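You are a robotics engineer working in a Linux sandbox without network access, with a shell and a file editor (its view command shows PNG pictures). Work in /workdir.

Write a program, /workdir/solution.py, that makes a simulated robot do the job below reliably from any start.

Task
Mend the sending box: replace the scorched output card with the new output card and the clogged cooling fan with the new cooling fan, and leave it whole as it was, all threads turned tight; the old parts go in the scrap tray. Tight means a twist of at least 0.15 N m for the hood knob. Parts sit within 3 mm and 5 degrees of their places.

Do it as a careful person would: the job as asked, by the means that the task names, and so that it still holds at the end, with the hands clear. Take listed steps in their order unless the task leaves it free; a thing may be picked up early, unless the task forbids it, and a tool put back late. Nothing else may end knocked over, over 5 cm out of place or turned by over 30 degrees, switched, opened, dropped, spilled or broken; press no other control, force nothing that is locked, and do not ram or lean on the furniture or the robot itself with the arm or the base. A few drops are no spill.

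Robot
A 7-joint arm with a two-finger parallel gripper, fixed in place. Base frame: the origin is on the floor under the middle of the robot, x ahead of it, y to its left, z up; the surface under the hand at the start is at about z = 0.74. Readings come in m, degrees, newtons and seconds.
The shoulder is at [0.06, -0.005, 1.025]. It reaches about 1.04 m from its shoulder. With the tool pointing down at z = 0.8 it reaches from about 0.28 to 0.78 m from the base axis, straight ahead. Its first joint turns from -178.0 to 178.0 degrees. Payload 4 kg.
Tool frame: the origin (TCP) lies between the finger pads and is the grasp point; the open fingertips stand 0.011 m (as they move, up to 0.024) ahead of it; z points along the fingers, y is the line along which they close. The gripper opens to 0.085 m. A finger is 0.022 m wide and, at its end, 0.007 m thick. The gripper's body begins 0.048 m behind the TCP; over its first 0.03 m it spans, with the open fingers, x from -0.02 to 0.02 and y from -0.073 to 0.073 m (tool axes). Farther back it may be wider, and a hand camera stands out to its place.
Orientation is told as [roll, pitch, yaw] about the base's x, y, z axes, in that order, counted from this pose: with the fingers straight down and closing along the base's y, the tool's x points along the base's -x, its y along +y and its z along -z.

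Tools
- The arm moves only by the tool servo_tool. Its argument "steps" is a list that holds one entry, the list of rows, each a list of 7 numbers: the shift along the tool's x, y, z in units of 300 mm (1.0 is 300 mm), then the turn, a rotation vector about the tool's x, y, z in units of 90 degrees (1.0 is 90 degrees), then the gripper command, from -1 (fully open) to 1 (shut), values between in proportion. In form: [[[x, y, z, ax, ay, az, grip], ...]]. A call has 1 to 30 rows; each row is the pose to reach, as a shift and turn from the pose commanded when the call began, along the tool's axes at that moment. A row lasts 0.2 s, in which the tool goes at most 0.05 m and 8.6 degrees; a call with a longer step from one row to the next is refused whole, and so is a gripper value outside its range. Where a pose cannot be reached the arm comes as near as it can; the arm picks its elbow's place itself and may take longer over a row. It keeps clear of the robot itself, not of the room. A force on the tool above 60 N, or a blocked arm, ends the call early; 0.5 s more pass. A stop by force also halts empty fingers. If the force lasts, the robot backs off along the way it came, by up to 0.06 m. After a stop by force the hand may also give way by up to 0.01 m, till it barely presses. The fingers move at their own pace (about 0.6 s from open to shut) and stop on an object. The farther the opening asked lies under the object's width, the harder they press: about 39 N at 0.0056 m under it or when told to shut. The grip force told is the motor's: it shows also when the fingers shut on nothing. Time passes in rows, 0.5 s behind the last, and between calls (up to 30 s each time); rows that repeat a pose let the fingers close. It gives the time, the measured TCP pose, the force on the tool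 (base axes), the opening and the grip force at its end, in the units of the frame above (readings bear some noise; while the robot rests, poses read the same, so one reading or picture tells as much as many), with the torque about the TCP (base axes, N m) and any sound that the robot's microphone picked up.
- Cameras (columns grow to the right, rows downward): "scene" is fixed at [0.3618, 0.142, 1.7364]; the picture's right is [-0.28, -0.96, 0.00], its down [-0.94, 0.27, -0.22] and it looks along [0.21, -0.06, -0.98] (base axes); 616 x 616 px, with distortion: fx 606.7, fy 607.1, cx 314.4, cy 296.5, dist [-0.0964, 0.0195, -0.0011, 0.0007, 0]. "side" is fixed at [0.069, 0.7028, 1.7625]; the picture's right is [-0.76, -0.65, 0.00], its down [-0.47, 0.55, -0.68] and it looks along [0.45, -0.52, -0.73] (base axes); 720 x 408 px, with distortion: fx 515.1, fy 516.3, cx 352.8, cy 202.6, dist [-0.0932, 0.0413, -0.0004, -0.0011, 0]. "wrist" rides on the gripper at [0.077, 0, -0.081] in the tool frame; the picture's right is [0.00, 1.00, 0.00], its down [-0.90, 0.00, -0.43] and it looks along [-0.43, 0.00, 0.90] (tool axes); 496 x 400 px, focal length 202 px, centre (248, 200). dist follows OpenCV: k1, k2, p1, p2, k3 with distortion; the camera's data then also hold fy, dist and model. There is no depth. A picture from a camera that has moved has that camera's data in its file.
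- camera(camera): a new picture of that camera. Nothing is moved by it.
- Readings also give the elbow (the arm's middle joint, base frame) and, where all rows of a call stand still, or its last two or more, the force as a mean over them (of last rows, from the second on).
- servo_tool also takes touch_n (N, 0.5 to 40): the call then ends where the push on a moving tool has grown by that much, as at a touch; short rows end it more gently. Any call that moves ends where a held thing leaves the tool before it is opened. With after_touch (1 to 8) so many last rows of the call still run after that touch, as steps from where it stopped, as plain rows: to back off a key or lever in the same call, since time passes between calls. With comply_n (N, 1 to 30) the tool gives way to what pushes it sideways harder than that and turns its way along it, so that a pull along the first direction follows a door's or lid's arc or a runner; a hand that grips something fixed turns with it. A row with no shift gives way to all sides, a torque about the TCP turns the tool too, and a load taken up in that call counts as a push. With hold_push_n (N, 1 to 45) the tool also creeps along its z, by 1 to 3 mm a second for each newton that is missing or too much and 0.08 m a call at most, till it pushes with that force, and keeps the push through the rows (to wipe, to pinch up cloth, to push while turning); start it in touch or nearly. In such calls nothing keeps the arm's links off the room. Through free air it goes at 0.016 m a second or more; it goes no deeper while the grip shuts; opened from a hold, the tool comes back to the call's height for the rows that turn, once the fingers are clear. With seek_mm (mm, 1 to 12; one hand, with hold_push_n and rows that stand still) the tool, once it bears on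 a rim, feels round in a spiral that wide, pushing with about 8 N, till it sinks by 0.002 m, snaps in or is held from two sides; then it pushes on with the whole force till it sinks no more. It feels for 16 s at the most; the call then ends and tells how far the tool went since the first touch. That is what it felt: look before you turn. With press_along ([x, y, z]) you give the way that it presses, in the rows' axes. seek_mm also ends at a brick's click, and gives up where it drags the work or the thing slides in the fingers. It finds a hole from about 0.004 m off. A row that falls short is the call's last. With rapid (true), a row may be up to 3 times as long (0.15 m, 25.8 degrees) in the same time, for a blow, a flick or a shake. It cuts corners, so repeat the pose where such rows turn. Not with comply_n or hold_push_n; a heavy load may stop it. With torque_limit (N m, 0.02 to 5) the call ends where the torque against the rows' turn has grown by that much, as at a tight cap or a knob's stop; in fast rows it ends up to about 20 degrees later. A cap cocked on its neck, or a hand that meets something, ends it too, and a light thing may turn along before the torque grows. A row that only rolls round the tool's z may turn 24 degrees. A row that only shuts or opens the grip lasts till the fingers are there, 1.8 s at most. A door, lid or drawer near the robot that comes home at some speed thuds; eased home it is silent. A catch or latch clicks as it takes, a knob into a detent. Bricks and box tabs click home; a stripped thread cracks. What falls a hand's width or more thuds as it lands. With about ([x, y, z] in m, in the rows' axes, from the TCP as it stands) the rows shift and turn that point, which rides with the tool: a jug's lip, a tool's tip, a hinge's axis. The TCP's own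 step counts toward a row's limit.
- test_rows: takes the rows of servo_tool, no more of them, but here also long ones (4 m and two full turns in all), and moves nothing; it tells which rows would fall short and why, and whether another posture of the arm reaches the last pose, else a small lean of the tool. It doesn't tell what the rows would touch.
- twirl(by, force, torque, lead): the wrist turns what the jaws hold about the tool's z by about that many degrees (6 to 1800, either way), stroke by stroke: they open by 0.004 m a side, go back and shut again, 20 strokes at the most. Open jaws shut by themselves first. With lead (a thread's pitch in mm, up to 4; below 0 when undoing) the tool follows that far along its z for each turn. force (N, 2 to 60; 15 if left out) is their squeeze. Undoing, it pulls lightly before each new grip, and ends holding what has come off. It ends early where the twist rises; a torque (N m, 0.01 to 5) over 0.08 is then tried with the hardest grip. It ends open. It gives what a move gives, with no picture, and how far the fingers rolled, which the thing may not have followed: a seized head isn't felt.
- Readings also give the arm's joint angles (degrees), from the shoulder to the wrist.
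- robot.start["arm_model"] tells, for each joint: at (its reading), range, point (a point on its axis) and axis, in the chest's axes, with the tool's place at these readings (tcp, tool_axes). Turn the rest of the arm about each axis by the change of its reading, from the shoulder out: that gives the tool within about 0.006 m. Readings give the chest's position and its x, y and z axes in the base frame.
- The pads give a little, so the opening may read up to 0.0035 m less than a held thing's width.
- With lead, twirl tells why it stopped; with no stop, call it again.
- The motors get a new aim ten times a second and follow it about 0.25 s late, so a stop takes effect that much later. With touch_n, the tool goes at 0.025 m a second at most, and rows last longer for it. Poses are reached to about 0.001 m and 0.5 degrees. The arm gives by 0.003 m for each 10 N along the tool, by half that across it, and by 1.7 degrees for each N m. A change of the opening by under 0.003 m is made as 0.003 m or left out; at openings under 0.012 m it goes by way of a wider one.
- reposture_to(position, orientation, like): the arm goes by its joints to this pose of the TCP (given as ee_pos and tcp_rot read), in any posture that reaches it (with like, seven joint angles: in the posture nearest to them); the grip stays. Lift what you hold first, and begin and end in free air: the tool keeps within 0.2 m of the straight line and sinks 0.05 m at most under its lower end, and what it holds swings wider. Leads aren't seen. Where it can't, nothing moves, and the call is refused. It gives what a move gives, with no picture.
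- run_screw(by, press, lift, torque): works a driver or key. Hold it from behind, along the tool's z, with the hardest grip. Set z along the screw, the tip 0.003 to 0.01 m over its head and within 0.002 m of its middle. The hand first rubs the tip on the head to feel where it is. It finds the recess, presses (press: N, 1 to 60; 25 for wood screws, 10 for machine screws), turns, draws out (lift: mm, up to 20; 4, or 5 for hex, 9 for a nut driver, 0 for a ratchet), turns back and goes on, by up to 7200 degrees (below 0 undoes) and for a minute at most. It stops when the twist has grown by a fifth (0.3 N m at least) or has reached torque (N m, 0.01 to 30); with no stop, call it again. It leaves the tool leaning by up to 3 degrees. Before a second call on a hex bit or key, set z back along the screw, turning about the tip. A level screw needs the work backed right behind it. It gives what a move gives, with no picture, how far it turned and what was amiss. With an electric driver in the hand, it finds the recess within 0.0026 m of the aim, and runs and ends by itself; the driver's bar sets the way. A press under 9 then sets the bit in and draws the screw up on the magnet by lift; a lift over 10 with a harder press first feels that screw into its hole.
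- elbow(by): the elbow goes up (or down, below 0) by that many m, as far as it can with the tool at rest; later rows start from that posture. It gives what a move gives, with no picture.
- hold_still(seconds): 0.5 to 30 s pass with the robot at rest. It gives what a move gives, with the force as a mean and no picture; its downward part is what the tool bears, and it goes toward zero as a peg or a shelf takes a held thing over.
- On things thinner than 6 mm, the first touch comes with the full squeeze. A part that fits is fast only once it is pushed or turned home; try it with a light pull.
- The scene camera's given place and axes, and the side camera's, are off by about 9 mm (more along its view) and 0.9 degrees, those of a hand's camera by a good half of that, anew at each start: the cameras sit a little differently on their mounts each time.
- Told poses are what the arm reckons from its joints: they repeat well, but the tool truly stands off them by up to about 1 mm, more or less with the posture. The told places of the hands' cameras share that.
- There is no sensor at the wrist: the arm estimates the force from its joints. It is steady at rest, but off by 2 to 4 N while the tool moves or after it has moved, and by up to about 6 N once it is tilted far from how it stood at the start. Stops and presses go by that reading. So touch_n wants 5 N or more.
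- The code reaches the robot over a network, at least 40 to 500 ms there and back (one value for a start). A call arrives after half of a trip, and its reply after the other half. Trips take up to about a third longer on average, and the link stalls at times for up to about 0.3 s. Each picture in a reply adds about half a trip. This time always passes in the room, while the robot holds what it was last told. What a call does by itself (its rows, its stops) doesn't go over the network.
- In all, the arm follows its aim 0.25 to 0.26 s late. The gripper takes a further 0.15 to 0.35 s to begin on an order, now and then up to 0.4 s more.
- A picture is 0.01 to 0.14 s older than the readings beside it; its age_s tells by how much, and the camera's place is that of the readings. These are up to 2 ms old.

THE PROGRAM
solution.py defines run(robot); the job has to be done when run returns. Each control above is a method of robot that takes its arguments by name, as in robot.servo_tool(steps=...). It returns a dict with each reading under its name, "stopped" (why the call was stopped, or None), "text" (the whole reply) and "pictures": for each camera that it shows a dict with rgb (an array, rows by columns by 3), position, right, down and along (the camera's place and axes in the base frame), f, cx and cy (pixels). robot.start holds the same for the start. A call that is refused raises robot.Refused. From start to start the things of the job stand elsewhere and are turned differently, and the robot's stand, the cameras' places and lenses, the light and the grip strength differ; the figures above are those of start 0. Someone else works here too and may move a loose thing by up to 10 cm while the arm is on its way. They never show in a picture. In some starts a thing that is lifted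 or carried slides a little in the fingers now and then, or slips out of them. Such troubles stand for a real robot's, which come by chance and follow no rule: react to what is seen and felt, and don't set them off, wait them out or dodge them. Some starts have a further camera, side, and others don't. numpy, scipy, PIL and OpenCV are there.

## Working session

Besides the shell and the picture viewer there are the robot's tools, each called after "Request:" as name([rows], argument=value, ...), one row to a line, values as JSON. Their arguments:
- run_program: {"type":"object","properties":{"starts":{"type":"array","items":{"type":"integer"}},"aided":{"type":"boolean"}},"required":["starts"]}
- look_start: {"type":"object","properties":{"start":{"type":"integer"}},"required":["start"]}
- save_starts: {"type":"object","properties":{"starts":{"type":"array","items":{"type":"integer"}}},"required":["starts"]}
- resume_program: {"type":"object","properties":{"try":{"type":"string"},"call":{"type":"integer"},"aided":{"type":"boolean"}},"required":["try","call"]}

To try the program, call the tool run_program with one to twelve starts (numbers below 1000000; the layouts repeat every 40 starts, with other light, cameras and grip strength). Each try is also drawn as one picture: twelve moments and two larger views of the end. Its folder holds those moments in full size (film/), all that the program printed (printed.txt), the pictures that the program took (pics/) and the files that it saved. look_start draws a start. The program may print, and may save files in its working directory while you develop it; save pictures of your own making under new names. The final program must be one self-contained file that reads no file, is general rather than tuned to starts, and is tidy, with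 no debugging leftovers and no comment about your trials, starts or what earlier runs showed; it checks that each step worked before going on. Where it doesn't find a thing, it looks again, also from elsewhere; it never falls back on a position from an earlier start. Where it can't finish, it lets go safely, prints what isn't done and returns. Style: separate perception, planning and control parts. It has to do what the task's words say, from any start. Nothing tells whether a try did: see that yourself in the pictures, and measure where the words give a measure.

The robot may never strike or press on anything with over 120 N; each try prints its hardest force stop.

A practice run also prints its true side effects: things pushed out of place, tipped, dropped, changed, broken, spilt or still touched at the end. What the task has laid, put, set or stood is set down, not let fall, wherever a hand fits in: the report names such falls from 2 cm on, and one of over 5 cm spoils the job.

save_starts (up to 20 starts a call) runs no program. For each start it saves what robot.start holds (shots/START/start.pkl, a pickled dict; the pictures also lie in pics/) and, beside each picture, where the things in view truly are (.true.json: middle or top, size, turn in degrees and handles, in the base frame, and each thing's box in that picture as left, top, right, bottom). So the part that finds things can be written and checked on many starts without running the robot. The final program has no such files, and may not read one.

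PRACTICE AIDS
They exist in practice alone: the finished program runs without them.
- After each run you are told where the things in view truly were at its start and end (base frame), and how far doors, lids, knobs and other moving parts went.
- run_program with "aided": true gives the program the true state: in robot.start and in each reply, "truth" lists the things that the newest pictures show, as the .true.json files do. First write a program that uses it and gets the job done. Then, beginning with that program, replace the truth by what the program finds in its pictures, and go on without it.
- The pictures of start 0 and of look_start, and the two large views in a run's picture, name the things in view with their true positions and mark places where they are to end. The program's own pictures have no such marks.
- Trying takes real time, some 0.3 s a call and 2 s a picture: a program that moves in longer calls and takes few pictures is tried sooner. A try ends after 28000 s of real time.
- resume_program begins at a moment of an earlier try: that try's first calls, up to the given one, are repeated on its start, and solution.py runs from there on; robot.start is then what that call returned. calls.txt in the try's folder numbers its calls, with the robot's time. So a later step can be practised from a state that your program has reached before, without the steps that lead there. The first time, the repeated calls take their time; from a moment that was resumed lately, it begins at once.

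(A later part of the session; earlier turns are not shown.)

Request:
run_program(starts=[0,1], aided=true)

```text
start 0: the program ran to its end; ended at 653 s after 194 calls; force stops 0; side effects: none; picture: runs/015_start0/film.png
truly, at the start (base frame, m): cooling fan middle [0.554, 0.281, 0.765], turned 44.0 degrees; sending box hood middle [0.625, 0.03, 0.787], turned -90.0 degrees; output card middle [0.758, 0.144, 0.766], turned -56.0 degrees; hood knob middle [0.625, 0.03, 0.835], turned -90.0 degrees; scrap tray top [0.63, -0.205, 0.744], turned -90.0 degrees; scrap tray middle [0.63, -0.205, 0.755], turned -90.0 degrees; sending box middle [0.625, 0.03, 0.788], turned -90.0 degrees
truly, at the end (base frame, m): cooling fan middle [0.632, -0.056, 0.788], turned 91.0 degrees; sending box hood middle [0.458, -0.213, 0.78], turned 90.0 degrees; output card middle [0.661, 0.052, 0.779], turned -90.0 degrees; output card middle [0.609, 0.051, 0.779], turned 90.0 degrees; hood knob middle [0.474, -0.03, 0.748], turned -178.0 degrees; scorched output card middle [0.672, -0.215, 0.747], turned 178.0 degrees; clogged cooling fan middle [0.591, -0.202, 0.769], turned 180.0 degrees; scrap tray top [0.63, -0.205, 0.744], turned -90.0 degrees; scrap tray middle [0.63, -0.205, 0.755], turned -90.0 degrees; cloth middle [0.612, -0.47, 0.762], its own corners [[0.505, -0.424, 0.745], [0.556, -0.494, 0.741], [0.656, -0.557, 0.741], [0.617, -0.411, 0.742]], 23% lying open; module puller middle [0.76, 0.01, 0.772], turned 180.0 degrees; sending box middle [0.635, 0.006, 0.788], turned -90.0 degrees; sending box leaflet middle [0.942, 0.049, 0.873], turned -95.0 degrees
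[c113] put the clogged fan in the scrap tray: the arm fell short of its goal
[c126] put the clogged fan in the scrap tray: the arm fell short of its goal
[c159] fit the new fan: the held thing slipped out of the fingers
[c193] Giving up: the new fan is not to be found. Not done: fit the new fan; put the hood back; screw the hood knob on tight.

start 1: the program ran to its end; ended at 633 s after 198 calls; force stops 0; side effects: sender box was pushed out of place; picture: runs/015_start1/film.png
truly, at the start (base frame, m): cooling fan middle [0.74, 0.087, 0.765], turned 163.0 degrees; sending box hood middle [0.625, 0.03, 0.787], turned -90.0 degrees; output card middle [0.708, 0.222, 0.766], turned -108.0 degrees; hood knob middle [0.625, 0.03, 0.835], turned -90.0 degrees; scrap tray top [0.63, -0.205, 0.744], turned -90.0 degrees; scrap tray middle [0.63, -0.205, 0.755], turned -90.0 degrees; sending box middle [0.625, 0.03, 0.788], turned -90.0 degrees; module puller middle [0.76, 0.01, 0.772], turned 180.0 degrees; cloth middle [0.612, -0.471, 0.762], its own corners [[0.505, -0.424, 0.745], [0.555, -0.495, 0.741], [0.656, -0.557, 0.741], [0.617, -0.411, 0.742]], 23% lying open
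truly, at the end (base frame, m): cooling fan middle [0.74, 0.087, 0.765], turned 163.0 degrees; sending box hood middle [0.454, -0.203, 0.78], turned 90.0 degrees; output card middle [0.683, -0.026, 0.779], turned -95.0 degrees; output card middle [0.631, -0.022, 0.779], turned -95.0 degrees; hood knob middle [0.468, -0.029, 0.748], turned 180.0 degrees; scorched output card middle [0.674, -0.216, 0.747], turned 170.0 degrees; clogged cooling fan middle [0.591, -0.227, 0.769], turned 175.0 degrees; scrap tray top [0.63, -0.228, 0.744], turned -94.0 degrees; module puller middle [0.76, 0.01, 0.772], turned 180.0 degrees; spares holder middle [0.708, 0.222, 0.751], turned -108.0 degrees; sending box leaflet middle [0.935, -0.004, 0.873], turned -80.0 degrees; sending box middle [0.653, -0.07, 0.788], turned -95.0 degrees; scrap tray middle [0.63, -0.228, 0.755], turned -94.0 degrees
[c68] put the scorched card in the scrap tray: the arm fell short of its goal
[c81] put the scorched card in the scrap tray: the arm fell short of its goal
[c94] put the scorched card in the scrap tray: the arm fell short of its goal
[c152] put the clogged fan in the scrap tray: the arm fell short of its goal
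[c177] fit the new fan: there is no way to grip the new fan
[c181] fit the new fan: there is no way to grip the new fan
[c185] fit the new fan: there is no way to grip the new fan
[c189] fit the new fan: there is no way to grip the new fan
[c193] fit the new fan: there is no way to grip the new fan
[c197] fit the new fan: there is no way to grip the new fan
[c197] Giving up: could not fit the new fan. Not done: fit the new fan; put the hood back; screw the hood knob on tight.
```

```bash
cd /workdir && cut -c1-230 runs/015_start1/log.txt | head -130
```

```text
c1 PIC 1 find_box
    search CLOSED_BOX [628.8  49.5 732.1] y-1.6 t0.0 score 0.99 supp 0.95 2.2s
c2 t5 find_box>look_from>go [0.6288, 0.0497, 0.9198] [0.1, 0.1, 65.6] F [0.5, 0.1, 1.2] w 0.0851 0.0 q 23.4 70.9 -107.9 
c3 PIC 2 find_box>look_from
c4 t8 find_box>look_from>go [0.6292, 0.0491, 0.9201] [0.0, -0.1, 145.5] F [1.5, -0.1, 0.2] w 0.0851 0.1 q 4.3 69.3 -37.2 
c5 PIC 3 find_box>look_from
c6 t12 find_box>look_from>go [0.6285, 0.0494, 0.9201] [0.1, 0.3, -134.6] F [0.2, 0.1, 0.7] w 0.0851 0.1 q -14.9 69.2 33.4 
c7 PIC 4 find_box>look_from
c8 t15 find_box>look_from>go [0.6288, 0.0495, 0.9206] [0.2, -0.2, -54.4] F [0.3, -0.3, 1.5] w 0.0851 0.0 q -33.5 72.1 104.2 
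c9 PIC 5 find_box>look_from
c10 t18 find_box>look_from>go [0.6291, 0.0495, 0.9104] [6.5, -23.1, -85.9] F [1.4, -1.0, 1.7] w 0.0851 0.0 q -14.9 67.0 58.3 
c11 PIC 6 find_box>look_from
c12 t20 find_box>look_from>go [0.6288, 0.0493, 0.9102] [6.4, 23.1, -83.3] F [-0.8, 0.0, 0.5] w 0.0851 0.2 q -41.1 59.9 92.0 
c13 PIC 7 find_box>look_from
    search CLOSED_BOX [617.4  31.9 746.8] y-0.1 t0.8 score 1.00 supp 0.98 0.7s
    calibrate [ 6.78 -0.74 -1.71 -0.62 -3.49 -3.04  8.58  0.64  0.28  0.65] supp 0.96 0.5s
c14 t26 find_parts>overview>look_from>go [0.4909, -0.1672, 1.0084] [0.0, -0.1, 158.9] F [0.5, 0.6, 1.5] w 0.0851 0.0 q -4.0 72.6 -1.1 
c15 PIC 8 find_parts>overview>look_from
c16 t28 find_parts>overview>look_from>go [0.5544, 0.0523, 1.008] [0.1, -0.1, -145.9] F [-0.7, -1.5, 0.0] w 0.0851 0.0 q -18.8 75.7 20.5 
c17 PIC 9 find_parts>overview>look_from
c18 t31 find_parts>overview>look_from>go [0.4961, 0.2029, 1.008] [0.0, -0.2, 149.3] F [0.6, -0.9, 0.6] w 0.0851 0.1 q -6.4 74.0 -57.8 
c19 PIC 10 find_parts>overview>look_from
    bench_edge 89 at 0.372 0.2s
    bench_edge 179 at 0.236 0.2s
    search TRAY [ 626.8 -203.6  738.9] y179.5 t1.0 score 1.00 supp 0.55 1.7s
    search PULLER [757.5  10.6 736.1] y-1.1 t0.1 score 0.93 supp 0.38 1.5s
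    search NEW_CARD [708.7 220.3 763.9] y162.2 t0.3 score 0.63 supp 0.58 0.8s
    search NEW_FAN [740.3  86.6 763.2] y72.1 t0.6 score 0.70 supp 0.92 5.3s
    plan_move hood knob across 0 yaw 179 lean [ 0. -0.] goal [624.2  31.1 833.3] y-0.7 t0.0 0.0s
c20 t43 take_off_knob>reach_for>go [0.6236, 0.031, 0.8973] [0.0, -0.2, 179.4] F [0.1, -0.7, 1.5] w 0.0505 0.0 q -11.8 65.9 -9.7 
c21 PIC 11 take_off_knob>reach_for>confirm
    fit measure_box [624.3  31.1 738.4] y-0.7 t0.1 x [ 0.05  0.03  0.09  0.1  -0.11 -0.01] supp 0.97 n 384
c22 t49 take_off_knob>reach_for>move [0.624, 0.0315, 0.8818] [0.3, 0.0, -91.0] F [-0.8, -1.3, 0.5] w 0.0505 0.0 q -33.8 66.4 67.4 
c23 t51 take_off_knob>reach_for>feel [0.6243, 0.031, 0.8519] [0.2, 0.0, -90.6] F [-0.1, -0.6, 2.1] w 0.0505 0.0 q -32.8 62.6 66.9 
c24 t52 take_off_knob>reach_for>move [0.6243, 0.0311, 0.8521] [0.3, 0.0, -90.6] F [0.1, -0.5, 2.2] w 0.0505 0.0 q -32.8 62.6 66.9 
c25 t128 take_off_knob>twirl [0.6249, 0.031, 0.8573] [0.2, -0.2, 19.1] F [-0.5, -0.1, -0.3] w 0.0422 0.1 q -49.0 68.7 168.4 fingers rolled: -830.0 | strokes: 6
c26 t197 take_off_knob>twirl [0.6248, 0.0309, 0.8614] [-0.2, 0.0, 8.6] F [-0.7, -0.5, 1.3] w 0.0422 0.1 q -44.6 67.8 160.1 fingers rolled: -710.0 | strokes: 5
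c27 t264 take_off_knob>twirl [0.6245, 0.031, 0.8709] [-0.3, -0.2, 8.5] F [0.4, -2.0, -1.4] w 0.0281 36.8 q -44.2 68.3 160.6 fingers rolled: -720.0 | strokes: 5 | stopped: it has come off its thread and is still held
c28 t265 take_off_knob>close_on>set_opening [0.6245, 0.031, 0.8708] [-0.3, -0.2, 8.5] F [0.4, -2.1, -1.5] w 0.0281 35.9 q -44.2 68.3 160.6 
c29 t268 take_off_knob>lift [0.625, 0.0311, 0.8963] [-0.3, -0.2, 8.5] F [0.3, -1.1, -2.0] w 0.0281 36.2 q -45.0 71.6 161.7 
c30 PIC 12 take_off_knob
    pose_in_hand KNOB [ 5.9 -0.2 18.4] moved [ 5.89 -0.17 -0.35] rot [ -0.02 -35.41  -0.01] supp 1.00 n 9 spread [2.07 2.12 5.85] 0.2s
c31 t273 take_off_knob>set_down>go [0.4935, -0.0178, 0.8548] [0.0, 0.2, -149.0] F [0.8, -0.7, -0.4] w 0.0281 37.1 q -6.2 44.5 29.6 
c32 t276 take_off_knob>set_down>go [0.4675, -0.0279, 0.7859] [-0.3, 0.0, 179.7] F [0.2, -0.9, 1.9] w 0.0281 37.0 q 1.7 30.9 6.4 
c33 t279 take_off_knob>set_down>feel [0.4673, -0.0278, 0.7725] [-0.2, 0.0, 179.7] F [0.3, 0.4, 1.9] w 0.0281 36.6 q 1.6 28.7 6.3 stopped in row 10: the force on the tool changed by as much as was asked; the commanded pose now lies
c34 t280 take_off_knob>set_down>let_go>set_opening [0.4674, -0.0278, 0.7725] [-0.2, 0.1, 179.7] F [0.3, 0.3, 2.0] w 0.0502 0.1 q 1.6 28.7 6.3 
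c35 t282 take_off_knob>set_down>let_go [0.468, -0.0275, 0.8181] [-0.2, 0.1, 179.7] F [-0.9, -1.8, -0.1] w 0.0502 0.0 q 2.0 36.1 6.0 
c36 t285 take_off_hood>locate>find_box>look_from>go [0.624, 0.0312, 0.9076] [0.1, 0.0, 133.9] F [-0.6, -2.1, 1.0] w 0.0847 0.0 q 15.4 67.5 -41.4 
c37 PIC 13 take_off_hood>locate>find_box>look_from
c38 t288 take_off_hood>locate>find_box>look_from>go [0.6242, 0.0308, 0.9079] [-0.3, 0.0, -126.2] F [0.7, 0.1, -0.1] w 0.0847 0.1 q -9.6 67.3 46.1 
c39 PIC 14 take_off_hood>locate>find_box>look_from
    fit measure_box [624.8  31.2 738.3] y-0.7 t0.3 x [ 0.54  0.02  0.01  0.05 -0.26  0.  ] supp 0.99 n 688
    plan_move hood across 0 yaw -91 lean [ 0. -0.] goal [ 454.4 -201.6  738.9] y179.3 t0.0 0.0s
c40 t291 take_off_hood>take>reach_for>go [0.6251, 0.0307, 0.8828] [0.0, 0.0, -90.7] F [0.0, -1.7, 0.6] w 0.0521 0.1 q -18.1 64.2 76.5 
c41 PIC 15 take_off_hood>take>reach_for>confirm
    fit measure_box [624.4  31.1 739. ] y-0.7 t0.0 x [-0.41 -0.06  0.68  0.04 -0.01 -0.  ] supp 1.00 n 306
c42 t292 take_off_hood>take>reach_for>move [0.6239, 0.0307, 0.8677] [0.0, -0.1, -90.7] F [1.0, -0.4, 3.5] w 0.0521 0.1 q -17.9 62.1 76.1 
c43 t295 take_off_hood>take>reach_for>feel [0.624, 0.0304, 0.8378] [0.0, -0.1, -90.7] F [-0.5, 0.0, 1.9] w 0.0521 0.0 q -17.3 58.2 75.5 
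c44 t296 take_off_hood>take>reach_for>move [0.6244, 0.0308, 0.8378] [0.0, 0.0, -90.7] F [-0.5, -0.1, 1.5] w 0.0521 0.0 q -17.3 58.2 75.5 
c45 t298 take_off_hood>take>close_on>set_opening [0.6248, 0.0311, 0.8376] [0.1, -0.1, -90.6] F [-0.3, -0.5, 1.5] w 0.03 36.7 q -17.4 58.2 75.6 
c46 t300 take_off_hood>lift [0.6242, 0.0311, 0.8676] [0.0, 0.0, -90.7] F [0.5, -1.6, -2.4] w 0.03 37.0 q -17.9 62.1 76.0 
c47 t302 take_off_hood>lift [0.6239, 0.0308, 0.9429] [0.1, -0.1, -90.7] F [1.2, -1.0, -2.6] w 0.03 37.1 q -19.0 72.6 77.5 
c48 t307 take_off_hood>set_down>go [0.4688, -0.181, 0.9347] [0.0, 0.2, 104.8] F [0.1, -0.3, -1.5] w 0.03 36.5 q 22.2 59.6 -40.9 
c49 t310 take_off_hood>set_down>go [0.4537, -0.2011, 0.8528] [0.1, 0.1, 89.2] F [1.4, -2.3, -0.7] w 0.03 36.7 q 23.7 46.9 -47.8 
c50 t313 take_off_hood>set_down>feel [0.454, -0.2015, 0.8304] [0.0, -0.3, 89.4] F [-0.4, -2.4, -0.9] w 0.03 36.6 q 22.3 43.9 -46.0 stopped in row 14: the force on the tool changed by as much as was asked; the commanded pose now li
c51 t314 take_off_hood>set_down>let_go>set_opening [0.454, -0.2017, 0.8306] [0.0, -0.3, 89.3] F [-0.5, -2.3, 1.7] w 0.0524 0.0 q 22.3 43.9 -46.0 
c52 t316 take_off_hood>set_down>let_go [0.454, -0.2013, 0.8752] [0.0, -0.3, 89.4] F [1.4, -1.4, -0.4] w 0.0524 0.0 q 24.3 50.7 -48.3 
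c53 t319 inspect_inside>look_from>go [0.6543, 0.0306, 0.8878] [0.2, 0.0, 158.2] F [0.4, -1.8, 0.9] w 0.0851 0.0 q 5.9 68.1 -21.8 
c54 PIC 16 inspect_inside>look_from
c55 t322 inspect_inside>look_from>go [0.6542, 0.0307, 0.8881] [0.1, 0.1, -151.5] F [1.1, -1.6, 0.8] w 0.0851 0.0 q -6.2 67.7 22.4 
c56 PIC 17 inspect_inside>look_from
    search BOX [624.1  31.6 738.4] y-0.7 t0.2 score 0.70 supp 0.78 3.8s
    card_blueness 0.08 0.0s
    card_blueness 1.00 0.0s
c57 t328 scrap>find>look_from>go [0.6264, -0.2038, 0.8387] [-0.2, 0.2, -149.5] F [0.6, 0.2, 0.3] w 0.0851 0.0 q -7.1 62.6 46.7 
c58 PIC 18 scrap>find>look_from
c59 t332 scrap>find>look_from>go [0.6264, -0.2038, 0.8392] [-0.1, 0.0, 110.6] F [0.1, -1.7, 1.5] w 0.0851 0.1 q 17.2 63.4 -39.8 
c60 PIC 19 scrap>find>look_from
    search TRAY [ 631.  -203.4  739.6] y-0.9 t1.9 score 0.98 supp 0.66 0.6s
c61 t335 scrap>locate>find_box>look_from>go [0.6239, 0.0318, 0.9082] [0.1, 0.1, 133.6] F [-0.6, -2.7, 1.1] w 0.0851 0.1 q 12.7 67.2 -43.2 
c62 PIC 20 scrap>locate>find_box>look_from
c63 t339 scrap>locate>find_box>look_from>go [0.6241, 0.0316, 0.9081] [0.0, 0.1, -126.4] F [1.7, -0.9, 1.2] w 0.0851 0.1 q -12.2 66.9 44.4 
c64 PIC 21 scrap>locate>find_box>look_from
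    fit measure_box [624.5  31.3 738.5] y-0.7 t0.0 x [ 0.41 -0.25  0.25  0.01  0.    0.03] supp 0.96 n 581
    plan_move scorched card across 0 yaw -91 lean [ 0. -0.] goal [ 591.3 -189.9  764.1] y89.0 t23.1 0.1s
c65 t341 scrap>take>reach_for>go [0.599, 0.078, 0.8538] [0.0, 0.0, -90.6] F [1.3, -1.1, 1.4] w 0.0258 0.1 q -20.5 58.0 68.7 
c66 PIC 22 scrap>take>reach_for>confirm
    fit measure_box [623.5  30.4 738.5] y-0.8 t0.1 x [-0.99 -0.9   0.2   0.08 -0.03 -0.12] supp 1.00 n 207
c67 t348 scrap>take>reach_for>move [0.5986, 0.0773, 0.8445] [0.0, -0.2, 29.2] F [0.0, -0.8, 1.1] w 0.0258 0.1 q -48.8 64.8 171.0 
c68 t350 scrap>take>reach_for>move [0.5981, 0.0755, 0.8417] [0.2, 0.0, 53.6] F [1.0, -1.3, 1.2] w 0.0258 0.1 q -112.0 111.7 175.6 out of reach, approached as far as the arm can: row 7 (row 7: joint 7 at its end (1 is at the should
PRINT put the scorched card in the scrap tray: the arm fell short of its goal
c69 t355 scrap>find>look_from>go [0.615, -0.0704, 0.8612] [0.0, -0.2, -106.2] F [-0.2, -0.2, 0.6] w 0.0851 0.1 q -87.0 91.6 37.2 
c70 t360 scrap>find>look_from>go [0.6304, -0.2029, 0.8415] [0.1, 0.1, 110.6] F [0.5, -0.6, 2.2] w 0.0851 0.2 q -68.9 82.0 -83.1 
c71 PIC 23 scrap>find>look_from
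c72 t364 scrap>find>look_from>go [0.6312, -0.2035, 0.8387] [0.3, 0.2, -149.2] F [-1.5, -1.8, 1.5] w 0.0851 0.1 q -80.9 88.6 13.4 
c73 PIC 24 scrap>find>look_from
    search TRAY [ 630.7 -205.2  740.4] y-0.6 t1.5 score 1.00 supp 0.71 0.5s
c74 t366 scrap>locate>find_box>look_from>go [0.6226, 0.0307, 0.909] [0.2, 0.1, -126.4] F [1.1, -1.4, 1.1] w 0.0851 0.0 q -85.3 93.0 10.1 
c75 PIC 25 scrap>locate>find_box>look_from
c76 t370 scrap>locate>find_box>look_from>go [0.6233, 0.0308, 0.908] [0.1, 0.0, 133.9] F [0.1, -1.9, 0.9] w 0.0851 0.1 q -70.3 84.1 -83.8 
c77 PIC 26 scrap>locate>find_box>look_from
    fit measure_box [624.3  30.8 739.3] y-0.7 t0.1 x [0.77 0.41 1.05 0.07 0.01 0.12] supp 0.95 n 578
    plan_move scorched card across 0 yaw -91 lean [ 0. -0.] goal [ 590.6 -217.4  764.9] y89.4 t23.5 0.1s
c78 t375 scrap>take>reach_for>go [0.5984, 0.0774, 0.8551] [0.1, 0.1, -90.7] F [-0.6, -2.4, 0.8] w 0.0262 0.0 q -86.6 89.7 35.0 
c79 PIC 27 scrap>take>reach_for>confirm
    fit measure_box [623.8  29.7 739.2] y-0.7 t0.1 x [-0.47 -1.08  0.88  0.07 -0.05 -0.01] supp 0.97 n 219
c80 t382 scrap>take>reach_for>move [0.5982, 0.0764, 0.8455] [0.2, -0.1, 29.2] F [0.2, -1.5, 0.8] w 0.0262 0.0 q -95.8 97.2 152.5 
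c81 t384 scrap>take>reach_for>move [0.5985, 0.0769, 0.8428] [0.2, -0.2, 53.1] F [0.3, -2.1, 1.6] w 0.0262 0.1 q -106.4 106.6 175.2 out of reach, approached as far as the arm can: row 7 (row 7: joint 7 at its end (1 is at the shoul
PRINT put the scorched card in the scrap tray: the arm fell short of its goal
c82 t388 scrap>find>look_from>go [0.6158, -0.0722, 0.8607] [0.1, 0.0, -106.0] F [2.2, -0.3, 1.0] w 0.0847 0.1 q -86.2 90.8 37.8 
c83 t394 scrap>find>look_from>go [0.6313, -0.2061, 0.8417] [0.1, 0.2, 110.9] F [1.3, -2.0, 1.8] w 0.0847 0.0 q -68.3 81.9 -82.2 
c84 PIC 28 scrap>find>look_from
c85 t397 scrap>find>look_from>go [0.631, -0.2052, 0.8398] [0.2, 0.1, -149.5] F [0.0, -2.1, 0.4] w 0.0847 0.0 q -79.8 88.1 13.9 
c86 PIC 29 scrap>find>look_from
    search TRAY [ 630.6 -205.5  740.5] y-0.7 t1.2 score 1.00 supp 0.75 0.6s
c87 t400 scrap>locate>find_box>look_from>go [0.6236, 0.0292, 0.9088] [-0.1, 0.2, -126.3] F [-1.0, -1.7, 0.2] w 0.0847 0.1 q -85.0 92.9 10.8 
c88 PIC 30 scrap>locate>find_box>look_from
c89 t404 scrap>locate>find_box>look_from>go [0.6243, 0.0298, 0.9083] [0.2, -0.1, 133.6] F [0.2, -2.1, 1.6] w 0.0847 0.0 q -69.9 84.1 -83.7 
c90 PIC 31 scrap>locate>find_box>look_from
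    fit measure_box [624.5  30.8 739.3] y-0.6 t0.1 x [0.65 1.03 1.01 0.05 0.01 0.02] supp 0.95 n 578
    plan_move scorched card across 0 yaw -91 lean [ 0. -0.] goal [ 590.7 -217.5  765.4] y89.6 t24.0 0.1s
c91 t409 scrap>take>reach_for>go [0.5995, 0.0773, 0.8548] [0.0, 0.2, -90.9] F [0.1, -1.9, 2.6] w 0.0258 0.0 q -86.6 89.8 35.2 
c92 PIC 32 scrap>take>reach_for>confirm
    fit measure_box [623.8  30.1 739.1] y-0.7 t0.1 x [-0.7  -0.62  0.82  0.09 -0.06 -0.05] supp 0.99 n 220
c93 t416 scrap>take>reach_for>move [0.599, 0.0771, 0.8449] [0.1, 0.0, 29.3] F [-1.0, -1.4, 1.2] w 0.0258 0.1 q -95.5 97.1 152.7 
c94 t418 scrap>take>reach_for>move [0.5986, 0.0766, 0.8425] [0.1, -0.1, 53.1] F [0.2, -1.5, 2.0] w 0.0258 0.0 q -105.0 105.4 175.2 out of reach, approached as far as the arm can: row 7 (row 7: joint 7 at its end (1 is at the shoul
PRINT put the scorched card in the scrap tray: the arm fell short of its goal
c95 t423 scrap>find>look_from>go [0.6157, -0.072, 0.8612] [-0.1, -0.1, -105.9] F [-0.2, 0.2, -0.4] w 0.0851 0.1 q -89.7 93.8 37.1 
c96 t428 scrap>find>look_from>go [0.6314, -0.2053, 0.8415] [0.1, 0.0, 110.6] F [0.2, -2.4, 1.9] w 0.0851 0.1 q -73.6 84.9 -84.0 
c97 PIC 33 scrap>find>look_from
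```

View /workdir/runs/015_start1/film.png

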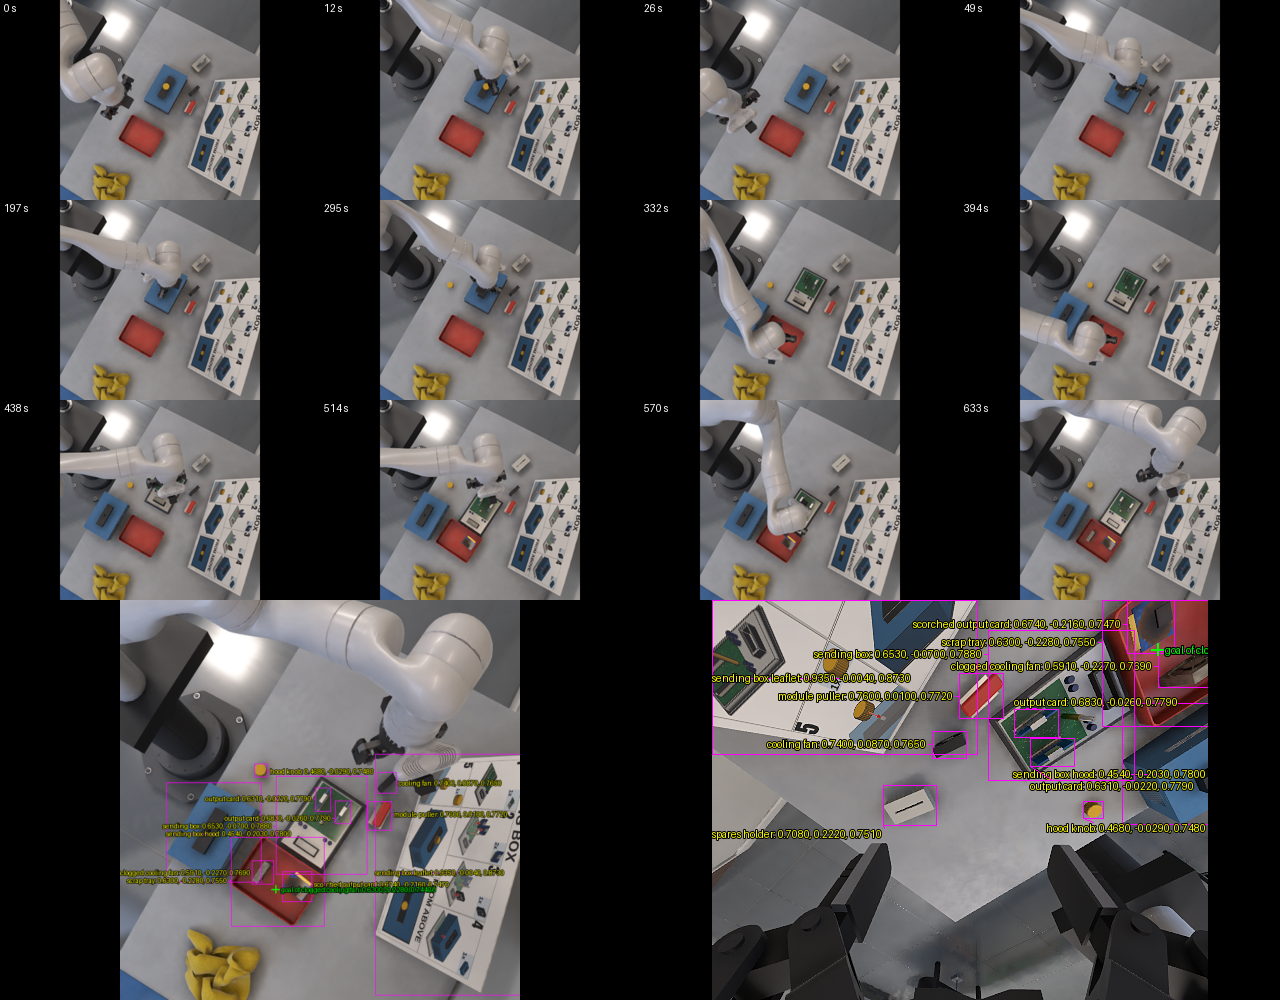

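```bash
cd /workdir && cut -c1-210 runs/015_start1/log.txt | sed -n 131,260p | grep -v "PIC\|look_from>go"
```

```text
    search TRAY [ 631.  -204.   740.7] y179.2 t1.5 score 0.98 supp 0.66 0.6s
    fit measure_box [624.5  30.9 739.3] y-0.7 t0.0 x [ 0.69  0.74  1.    0.03 -0.    0.05] supp 0.96 n 580
    plan_move scorched card across 0 yaw -91 lean [ 0. -0.] goal [ 671.2 -191.8  765.2] y-90.8 t23.5 0.1s
c104 t443 scrap>take>reach_for>go [0.5985, 0.0773, 0.8546] [0.1, 0.1, -90.6] F [0.8, -1.6, 0.6] w 0.0255 0.1 q -89.9 92.4 34.3 
    fit measure_box [623.9  29.9 739.2] y-0.7 t0.1 x [-0.54 -0.96  0.92  0.08 -0.05 -0.03] supp 0.96 n 219
c106 t444 scrap>take>reach_for>move [0.5985, 0.0757, 0.8388] [0.0, 0.1, -90.7] F [-0.4, -1.0, 2.5] w 0.0255 0.1 q -88.7 91.0 33.9 
c107 t446 scrap>take>reach_for>feel [0.5982, 0.0756, 0.8096] [0.0, 0.1, -90.7] F [0.6, -1.2, 3.3] w 0.0255 0.1 q -87.3 88.9 33.0 
c108 t447 scrap>take>reach_for>move [0.5983, 0.0757, 0.8099] [0.1, 0.1, -90.7] F [0.6, -1.2, 3.3] w 0.0255 0.0 q -87.4 88.9 33.0 
c109 t449 scrap>take>close_on>set_opening [0.5985, 0.0757, 0.81] [0.2, 0.1, -90.7] F [1.3, -1.1, 2.9] w 0.008 36.6 q -87.4 88.9 32.9 
c110 t452 scrap>lift [0.5982, 0.0762, 0.8343] [0.1, 0.1, -90.7] F [1.2, -0.7, -1.4] w 0.008 37.0 q -88.2 90.3 33.7 heard: pop
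c111 t458 scrap>set_down>go [0.6704, -0.205, 0.8177] [-23.2, 0.2, 179.0] F [-1.6, -0.8, 0.3] w 0.008 36.8 q -86.5 94.6 3.5 
c112 t462 scrap>set_down>feel [0.6703, -0.2055, 0.7939] [-23.4, 0.1, 179.0] F [-0.4, -1.4, 1.3] w 0.008 36.5 q -87.5 93.4 3.7 stopped in row 17: the force on the tool changed by as much as was asked; the comman
c113 t464 scrap>set_down>let_go>set_opening [0.6703, -0.2055, 0.7939] [-23.4, 0.1, 179.0] F [-0.4, -1.6, 0.7] w 0.0258 0.1 q -87.5 93.4 3.7 
c114 t466 scrap>set_down>let_go [0.6704, -0.2232, 0.8351] [-23.4, 0.1, 179.0] F [-1.9, -1.4, -0.8] w 0.0258 0.0 q -87.1 98.2 7.1 
    search NEW_CARD [707.5 221.8 765.2] y161.6 t0.4 score 0.57 supp 0.86 0.7s
    plan_move new card across 0 yaw -108 lean [0.21 0.34] goal [598.5  76.2 776.8] y-0.7 t0.0 0.1s
c119 t475 fit_card>fetch>take>reach_for>go [0.7074, 0.2211, 0.8435] [-0.5, 0.1, -108.4] F [-0.1, -1.8, 0.0] w 0.0258 0.0 q -78.3 94.1 32.4 
    fit confirm [708.3 220.7 765.2] y-18.5 t0.4 x [ 0.81 -1.09  0.07  0.01  0.04 -0.05] supp 0.91 n 32
c121 t476 fit_card>fetch>take>reach_for>move [0.7081, 0.2201, 0.8275] [-0.5, 0.1, -108.4] F [-0.1, -0.9, 1.0] w 0.0258 0.0 q -77.7 92.6 32.0 
c122 t479 fit_card>fetch>take>reach_for>feel [0.7085, 0.2207, 0.7978] [-0.5, 0.1, -108.5] F [0.5, -1.4, 1.8] w 0.0258 0.1 q -76.4 89.7 31.1 
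c123 t480 fit_card>fetch>take>reach_for>move [0.7083, 0.221, 0.7977] [-0.5, 0.1, -108.4] F [0.6, -1.4, 1.7] w 0.0258 0.0 q -76.4 89.7 31.0 
c124 t481 fit_card>fetch>take>close_on>set_opening [0.7083, 0.221, 0.7978] [-0.5, 0.1, -108.4] F [0.9, -1.7, 1.8] w 0.008 36.6 q -76.4 89.7 31.0 
c125 t483 fit_card>fetch>lift [0.7087, 0.2202, 0.8254] [-0.5, 0.1, -108.4] F [0.8, -2.2, 0.1] w 0.008 37.2 q -78.0 92.5 32.0 
c126 t487 fit_card>line_up>go [0.5986, 0.0767, 0.8497] [-0.3, -0.1, -90.7] F [-0.7, -2.0, 1.2] w 0.008 36.7 q -84.3 88.2 35.7 
    pose_in_hand NEW_CARD [-0.4  0.  32.6] moved [0. 0. 0.] rot [0. 0. 0.] supp 0.00 n 0 spread [1.  0.7 1.5] 0.1s
    fit measure_box [623.7  29.9 739. ] y-0.7 t0.1 x [-0.19  0.02  0.7   0.1  -0.03  0.03] supp 1.00 n 203
c128 t489 fit_card>line_up>move [0.598, 0.076, 0.8213] [0.1, 0.1, -90.7] F [0.5, -2.3, 1.8] w 0.008 37.0 q -83.2 85.7 34.4 
    pose_in_hand NEW_CARD [-0.4  0.  32.6] moved [0. 0. 0.] rot [0. 0. 0.] supp 0.00 n 0 spread [1.  0.7 1.5] 0.1s
    fit measure_box [623.9  29.7 739.3] y-0.7 t0.1 x [ 0.13 -0.19  1.06  0.09 -0.05 -0.04] supp 0.99 n 198
c130 t490 fit_card>line_up>move [0.5981, 0.0762, 0.8215] [0.1, 0.1, -90.7] F [0.5, -2.4, 1.8] w 0.008 36.9 q -83.2 85.7 34.4 
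c131 t493 fit_card>feel [0.5986, 0.0759, 0.8158] [0.1, 0.1, -90.7] F [0.6, -1.9, 2.3] w 0.008 37.2 q -82.7 85.1 34.4 stopped in row 10: the force on the tool changed by as much as was asked; the commanded pose 
c132 t494 fit_card [0.5986, 0.0759, 0.8158] [0.1, 0.1, -90.7] F [-0.5, -2.3, 5.7] w 0.008 37.4 q -82.7 85.1 34.4 
c133 t495 fit_card [0.5986, 0.0757, 0.8156] [0.1, 0.1, -90.7] F [-1.4, -2.7, 8.8] w 0.008 36.8 q -82.6 85.0 34.5 
c134 t496 fit_card [0.5987, 0.0755, 0.8153] [0.1, 0.1, -90.7] F [-1.7, -3.0, 10.4] w 0.008 37.1 q -82.6 85.0 34.5 
c135 t497 fit_card [0.5986, 0.0755, 0.8153] [0.2, 0.1, -90.7] F [-2.2, -4.3, 14.0] w 0.008 37.3 q -82.5 84.9 34.4 
c136 t498 fit_card [0.5986, 0.0755, 0.8152] [0.2, 0.2, -90.6] F [-2.9, -4.9, 17.5] w 0.008 36.8 q -82.5 84.8 34.5 
c137 t499 fit_card [0.5989, 0.076, 0.8101] [0.2, 0.0, -90.7] F [-1.9, -5.0, 11.3] w 0.008 36.7 q -82.1 84.4 34.2 heard: snap
c138 t500 fit_card [0.5988, 0.0759, 0.8101] [0.2, 0.1, -90.7] F [-0.5, -4.5, 8.9] w 0.008 37.2 q -82.1 84.3 34.2 
c139 t502 fit_card>let_go>set_opening [0.5989, 0.0759, 0.8101] [0.1, 0.1, -90.7] F [0.3, -2.5, 1.8] w 0.0258 0.0 q -82.0 84.4 34.3 
c140 t504 fit_card>let_go [0.5982, 0.0768, 0.8512] [0.1, 0.1, -90.6] F [0.3, -1.3, -0.2] w 0.0258 0.3 q -84.4 87.7 35.6 
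    search TRAY [ 630.2 -227.7  740.7] y-4.9 t1.7 score 1.00 supp 0.72 0.5s
    fit measure_box [621.5  27.7 738.3] y-2.4 t0.0 x [-2.4  -2.06  0.    0.    0.   -1.69] supp 0.06 n 572
    search BOX [651.1 -69.6 738.9] y-5.4 t0.5 score 0.74 supp 0.87 4.5s
    fit measure_box [651.1 -69.6 738.9] y-5.4 t0.5 x [ 0.01 -0.    0.03  0.02 -0.    0.01] supp 0.92 n 555
    plan_move clogged fan across 0 yaw 85 lean [ 0. -0.] goal [ 590.3 -225.2  769.6] y-94.9 t1.7 0.1s
c149 t527 scrap>take>reach_for>go [0.6452, -0.1312, 0.8466] [0.2, 0.0, 84.7] F [0.4, -0.7, 0.8] w 0.0665 0.1 q -62.2 78.5 -113.8 
    fit measure_box [653.  -72.5 739.1] y-5.3 t0.0 x [ 1.88 -2.91  0.79  0.   -0.    0.09] supp 0.82 n 233
c151 t534 scrap>take>reach_for>move [0.6469, -0.1331, 0.8364] [0.1, -0.1, -35.4] F [-1.5, -1.9, -0.6] w 0.0665 0.0 q 51.5 72.4 -175.3 
c152 t535 scrap>take>reach_for>move [0.6456, -0.1344, 0.8351] [0.3, -0.2, -49.0] F [0.4, -0.9, 0.7] w 0.0665 0.2 q 102.2 103.8 -175.2 out of reach, approached as far as the arm can: row 5 (row 5: joint 7 at its
PRINT put the clogged fan in the scrap tray: the arm fell short of its goal
    search TRAY [ 630.5 -229.6  738.5] y175.0 t1.5 score 1.00 supp 0.74 0.4s
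    fit measure_box [653.2 -69.6 738.1] y-5.4 t0.1 x [ 0.18  2.95 -0.21  0.05 -0.04 -0.1 ] supp 0.96 n 561
    plan_move clogged fan across 0 yaw 85 lean [ 0. -0.] goal [ 591.4 -226.4  768.5] y-95.0 t1.5 0.1s
c162 t559 scrap>take>reach_for>go [0.6473, -0.1312, 0.8462] [0.0, -0.3, 84.6] F [0.2, -0.7, 1.6] w 0.0665 0.0 q 87.2 93.8 -44.1 
    fit measure_box [654.  -70.1 737.9] y-5.5 t0.1 x [ 0.75 -0.5  -0.42  0.06 -0.02 -0.11] supp 0.76 n 225
c164 t566 scrap>take>reach_for>move [0.6477, -0.1318, 0.8362] [0.1, 0.0, -155.4] F [0.5, -0.9, 1.0] w 0.0665 0.0 q 76.5 85.8 73.6 
c165 t570 scrap>take>reach_for>move [0.6485, -0.1311, 0.8309] [0.0, 0.0, -95.5] F [-0.4, -2.1, 1.2] w 0.0665 0.1 q 68.9 81.0 131.2 
c166 t572 scrap>take>reach_for>feel [0.6479, -0.1316, 0.8006] [-0.1, 0.0, -95.6] F [1.4, -1.6, 0.5] w 0.0665 0.1 q 66.9 77.8 132.0 
c167 t573 scrap>take>reach_for>move [0.648, -0.1316, 0.8008] [0.0, 0.0, -95.6] F [1.3, -1.6, 0.6] w 0.0665 0.1 q 67.0 77.8 132.0 
c168 t575 scrap>take>close_on>set_opening [0.6481, -0.1315, 0.8009] [0.0, 0.0, -95.6] F [1.4, -1.5, 0.5] w 0.0502 36.7 q 67.0 77.7 132.1 
c169 t578 scrap>lift [0.6479, -0.1318, 0.8263] [0.0, 0.0, -95.5] F [-0.5, -1.0, -1.5] w 0.0502 36.7 q 68.4 80.3 131.4 
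c170 t583 scrap>set_down>go [0.5923, -0.2267, 0.8125] [-0.6, -1.5, 175.1] F [0.3, -2.1, 1.0] w 0.0502 37.0 q 79.3 86.6 58.4 
c171 t586 scrap>set_down>feel [0.5925, -0.2273, 0.7901] [-0.5, -1.5, 175.0] F [0.6, -1.9, 2.0] w 0.0502 36.8 q 77.5 84.1 58.8 stopped in row 15: the force on the tool changed by as much as was asked; the comman
c172 t588 scrap>set_down>let_go>set_opening [0.5925, -0.2273, 0.7901] [-0.5, -1.5, 175.0] F [0.8, -2.1, 1.4] w 0.0657 0.0 q 77.5 84.1 58.8 
c173 t590 scrap>set_down>let_go [0.5934, -0.2273, 0.8354] [-0.5, -1.5, 175.0] F [-0.4, -3.1, -0.7] w 0.0657 0.1 q 79.5 87.8 57.3 
    search NEW_FAN [740.   86.7 763. ] y72.1 t0.5 score 0.78 supp 1.00 1.1s
    plan_move new fan None 0.5s
PRINT fit the new fan: there is no way to grip the new fan
    search NEW_FAN [740.1  86.7 762.9] y72.1 t0.5 score 0.78 supp 1.00 1.1s
    plan_move new fan None 0.5s
PRINT fit the new fan: there is no way to grip the new fan
    search NEW_FAN [740.1  86.8 762.8] y72.2 t0.5 score 0.78 supp 1.00 1.1s
    plan_move new fan None 0.5s
PRINT fit the new fan: there is no way to grip the new fan
    search NEW_FAN [740.1  86.9 763. ] y72.1 t0.5 score 0.78 supp 1.00 1.1s
    plan_move new fan None 0.5s
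PRINT fit the new fan: there is no way to grip the new fan
```

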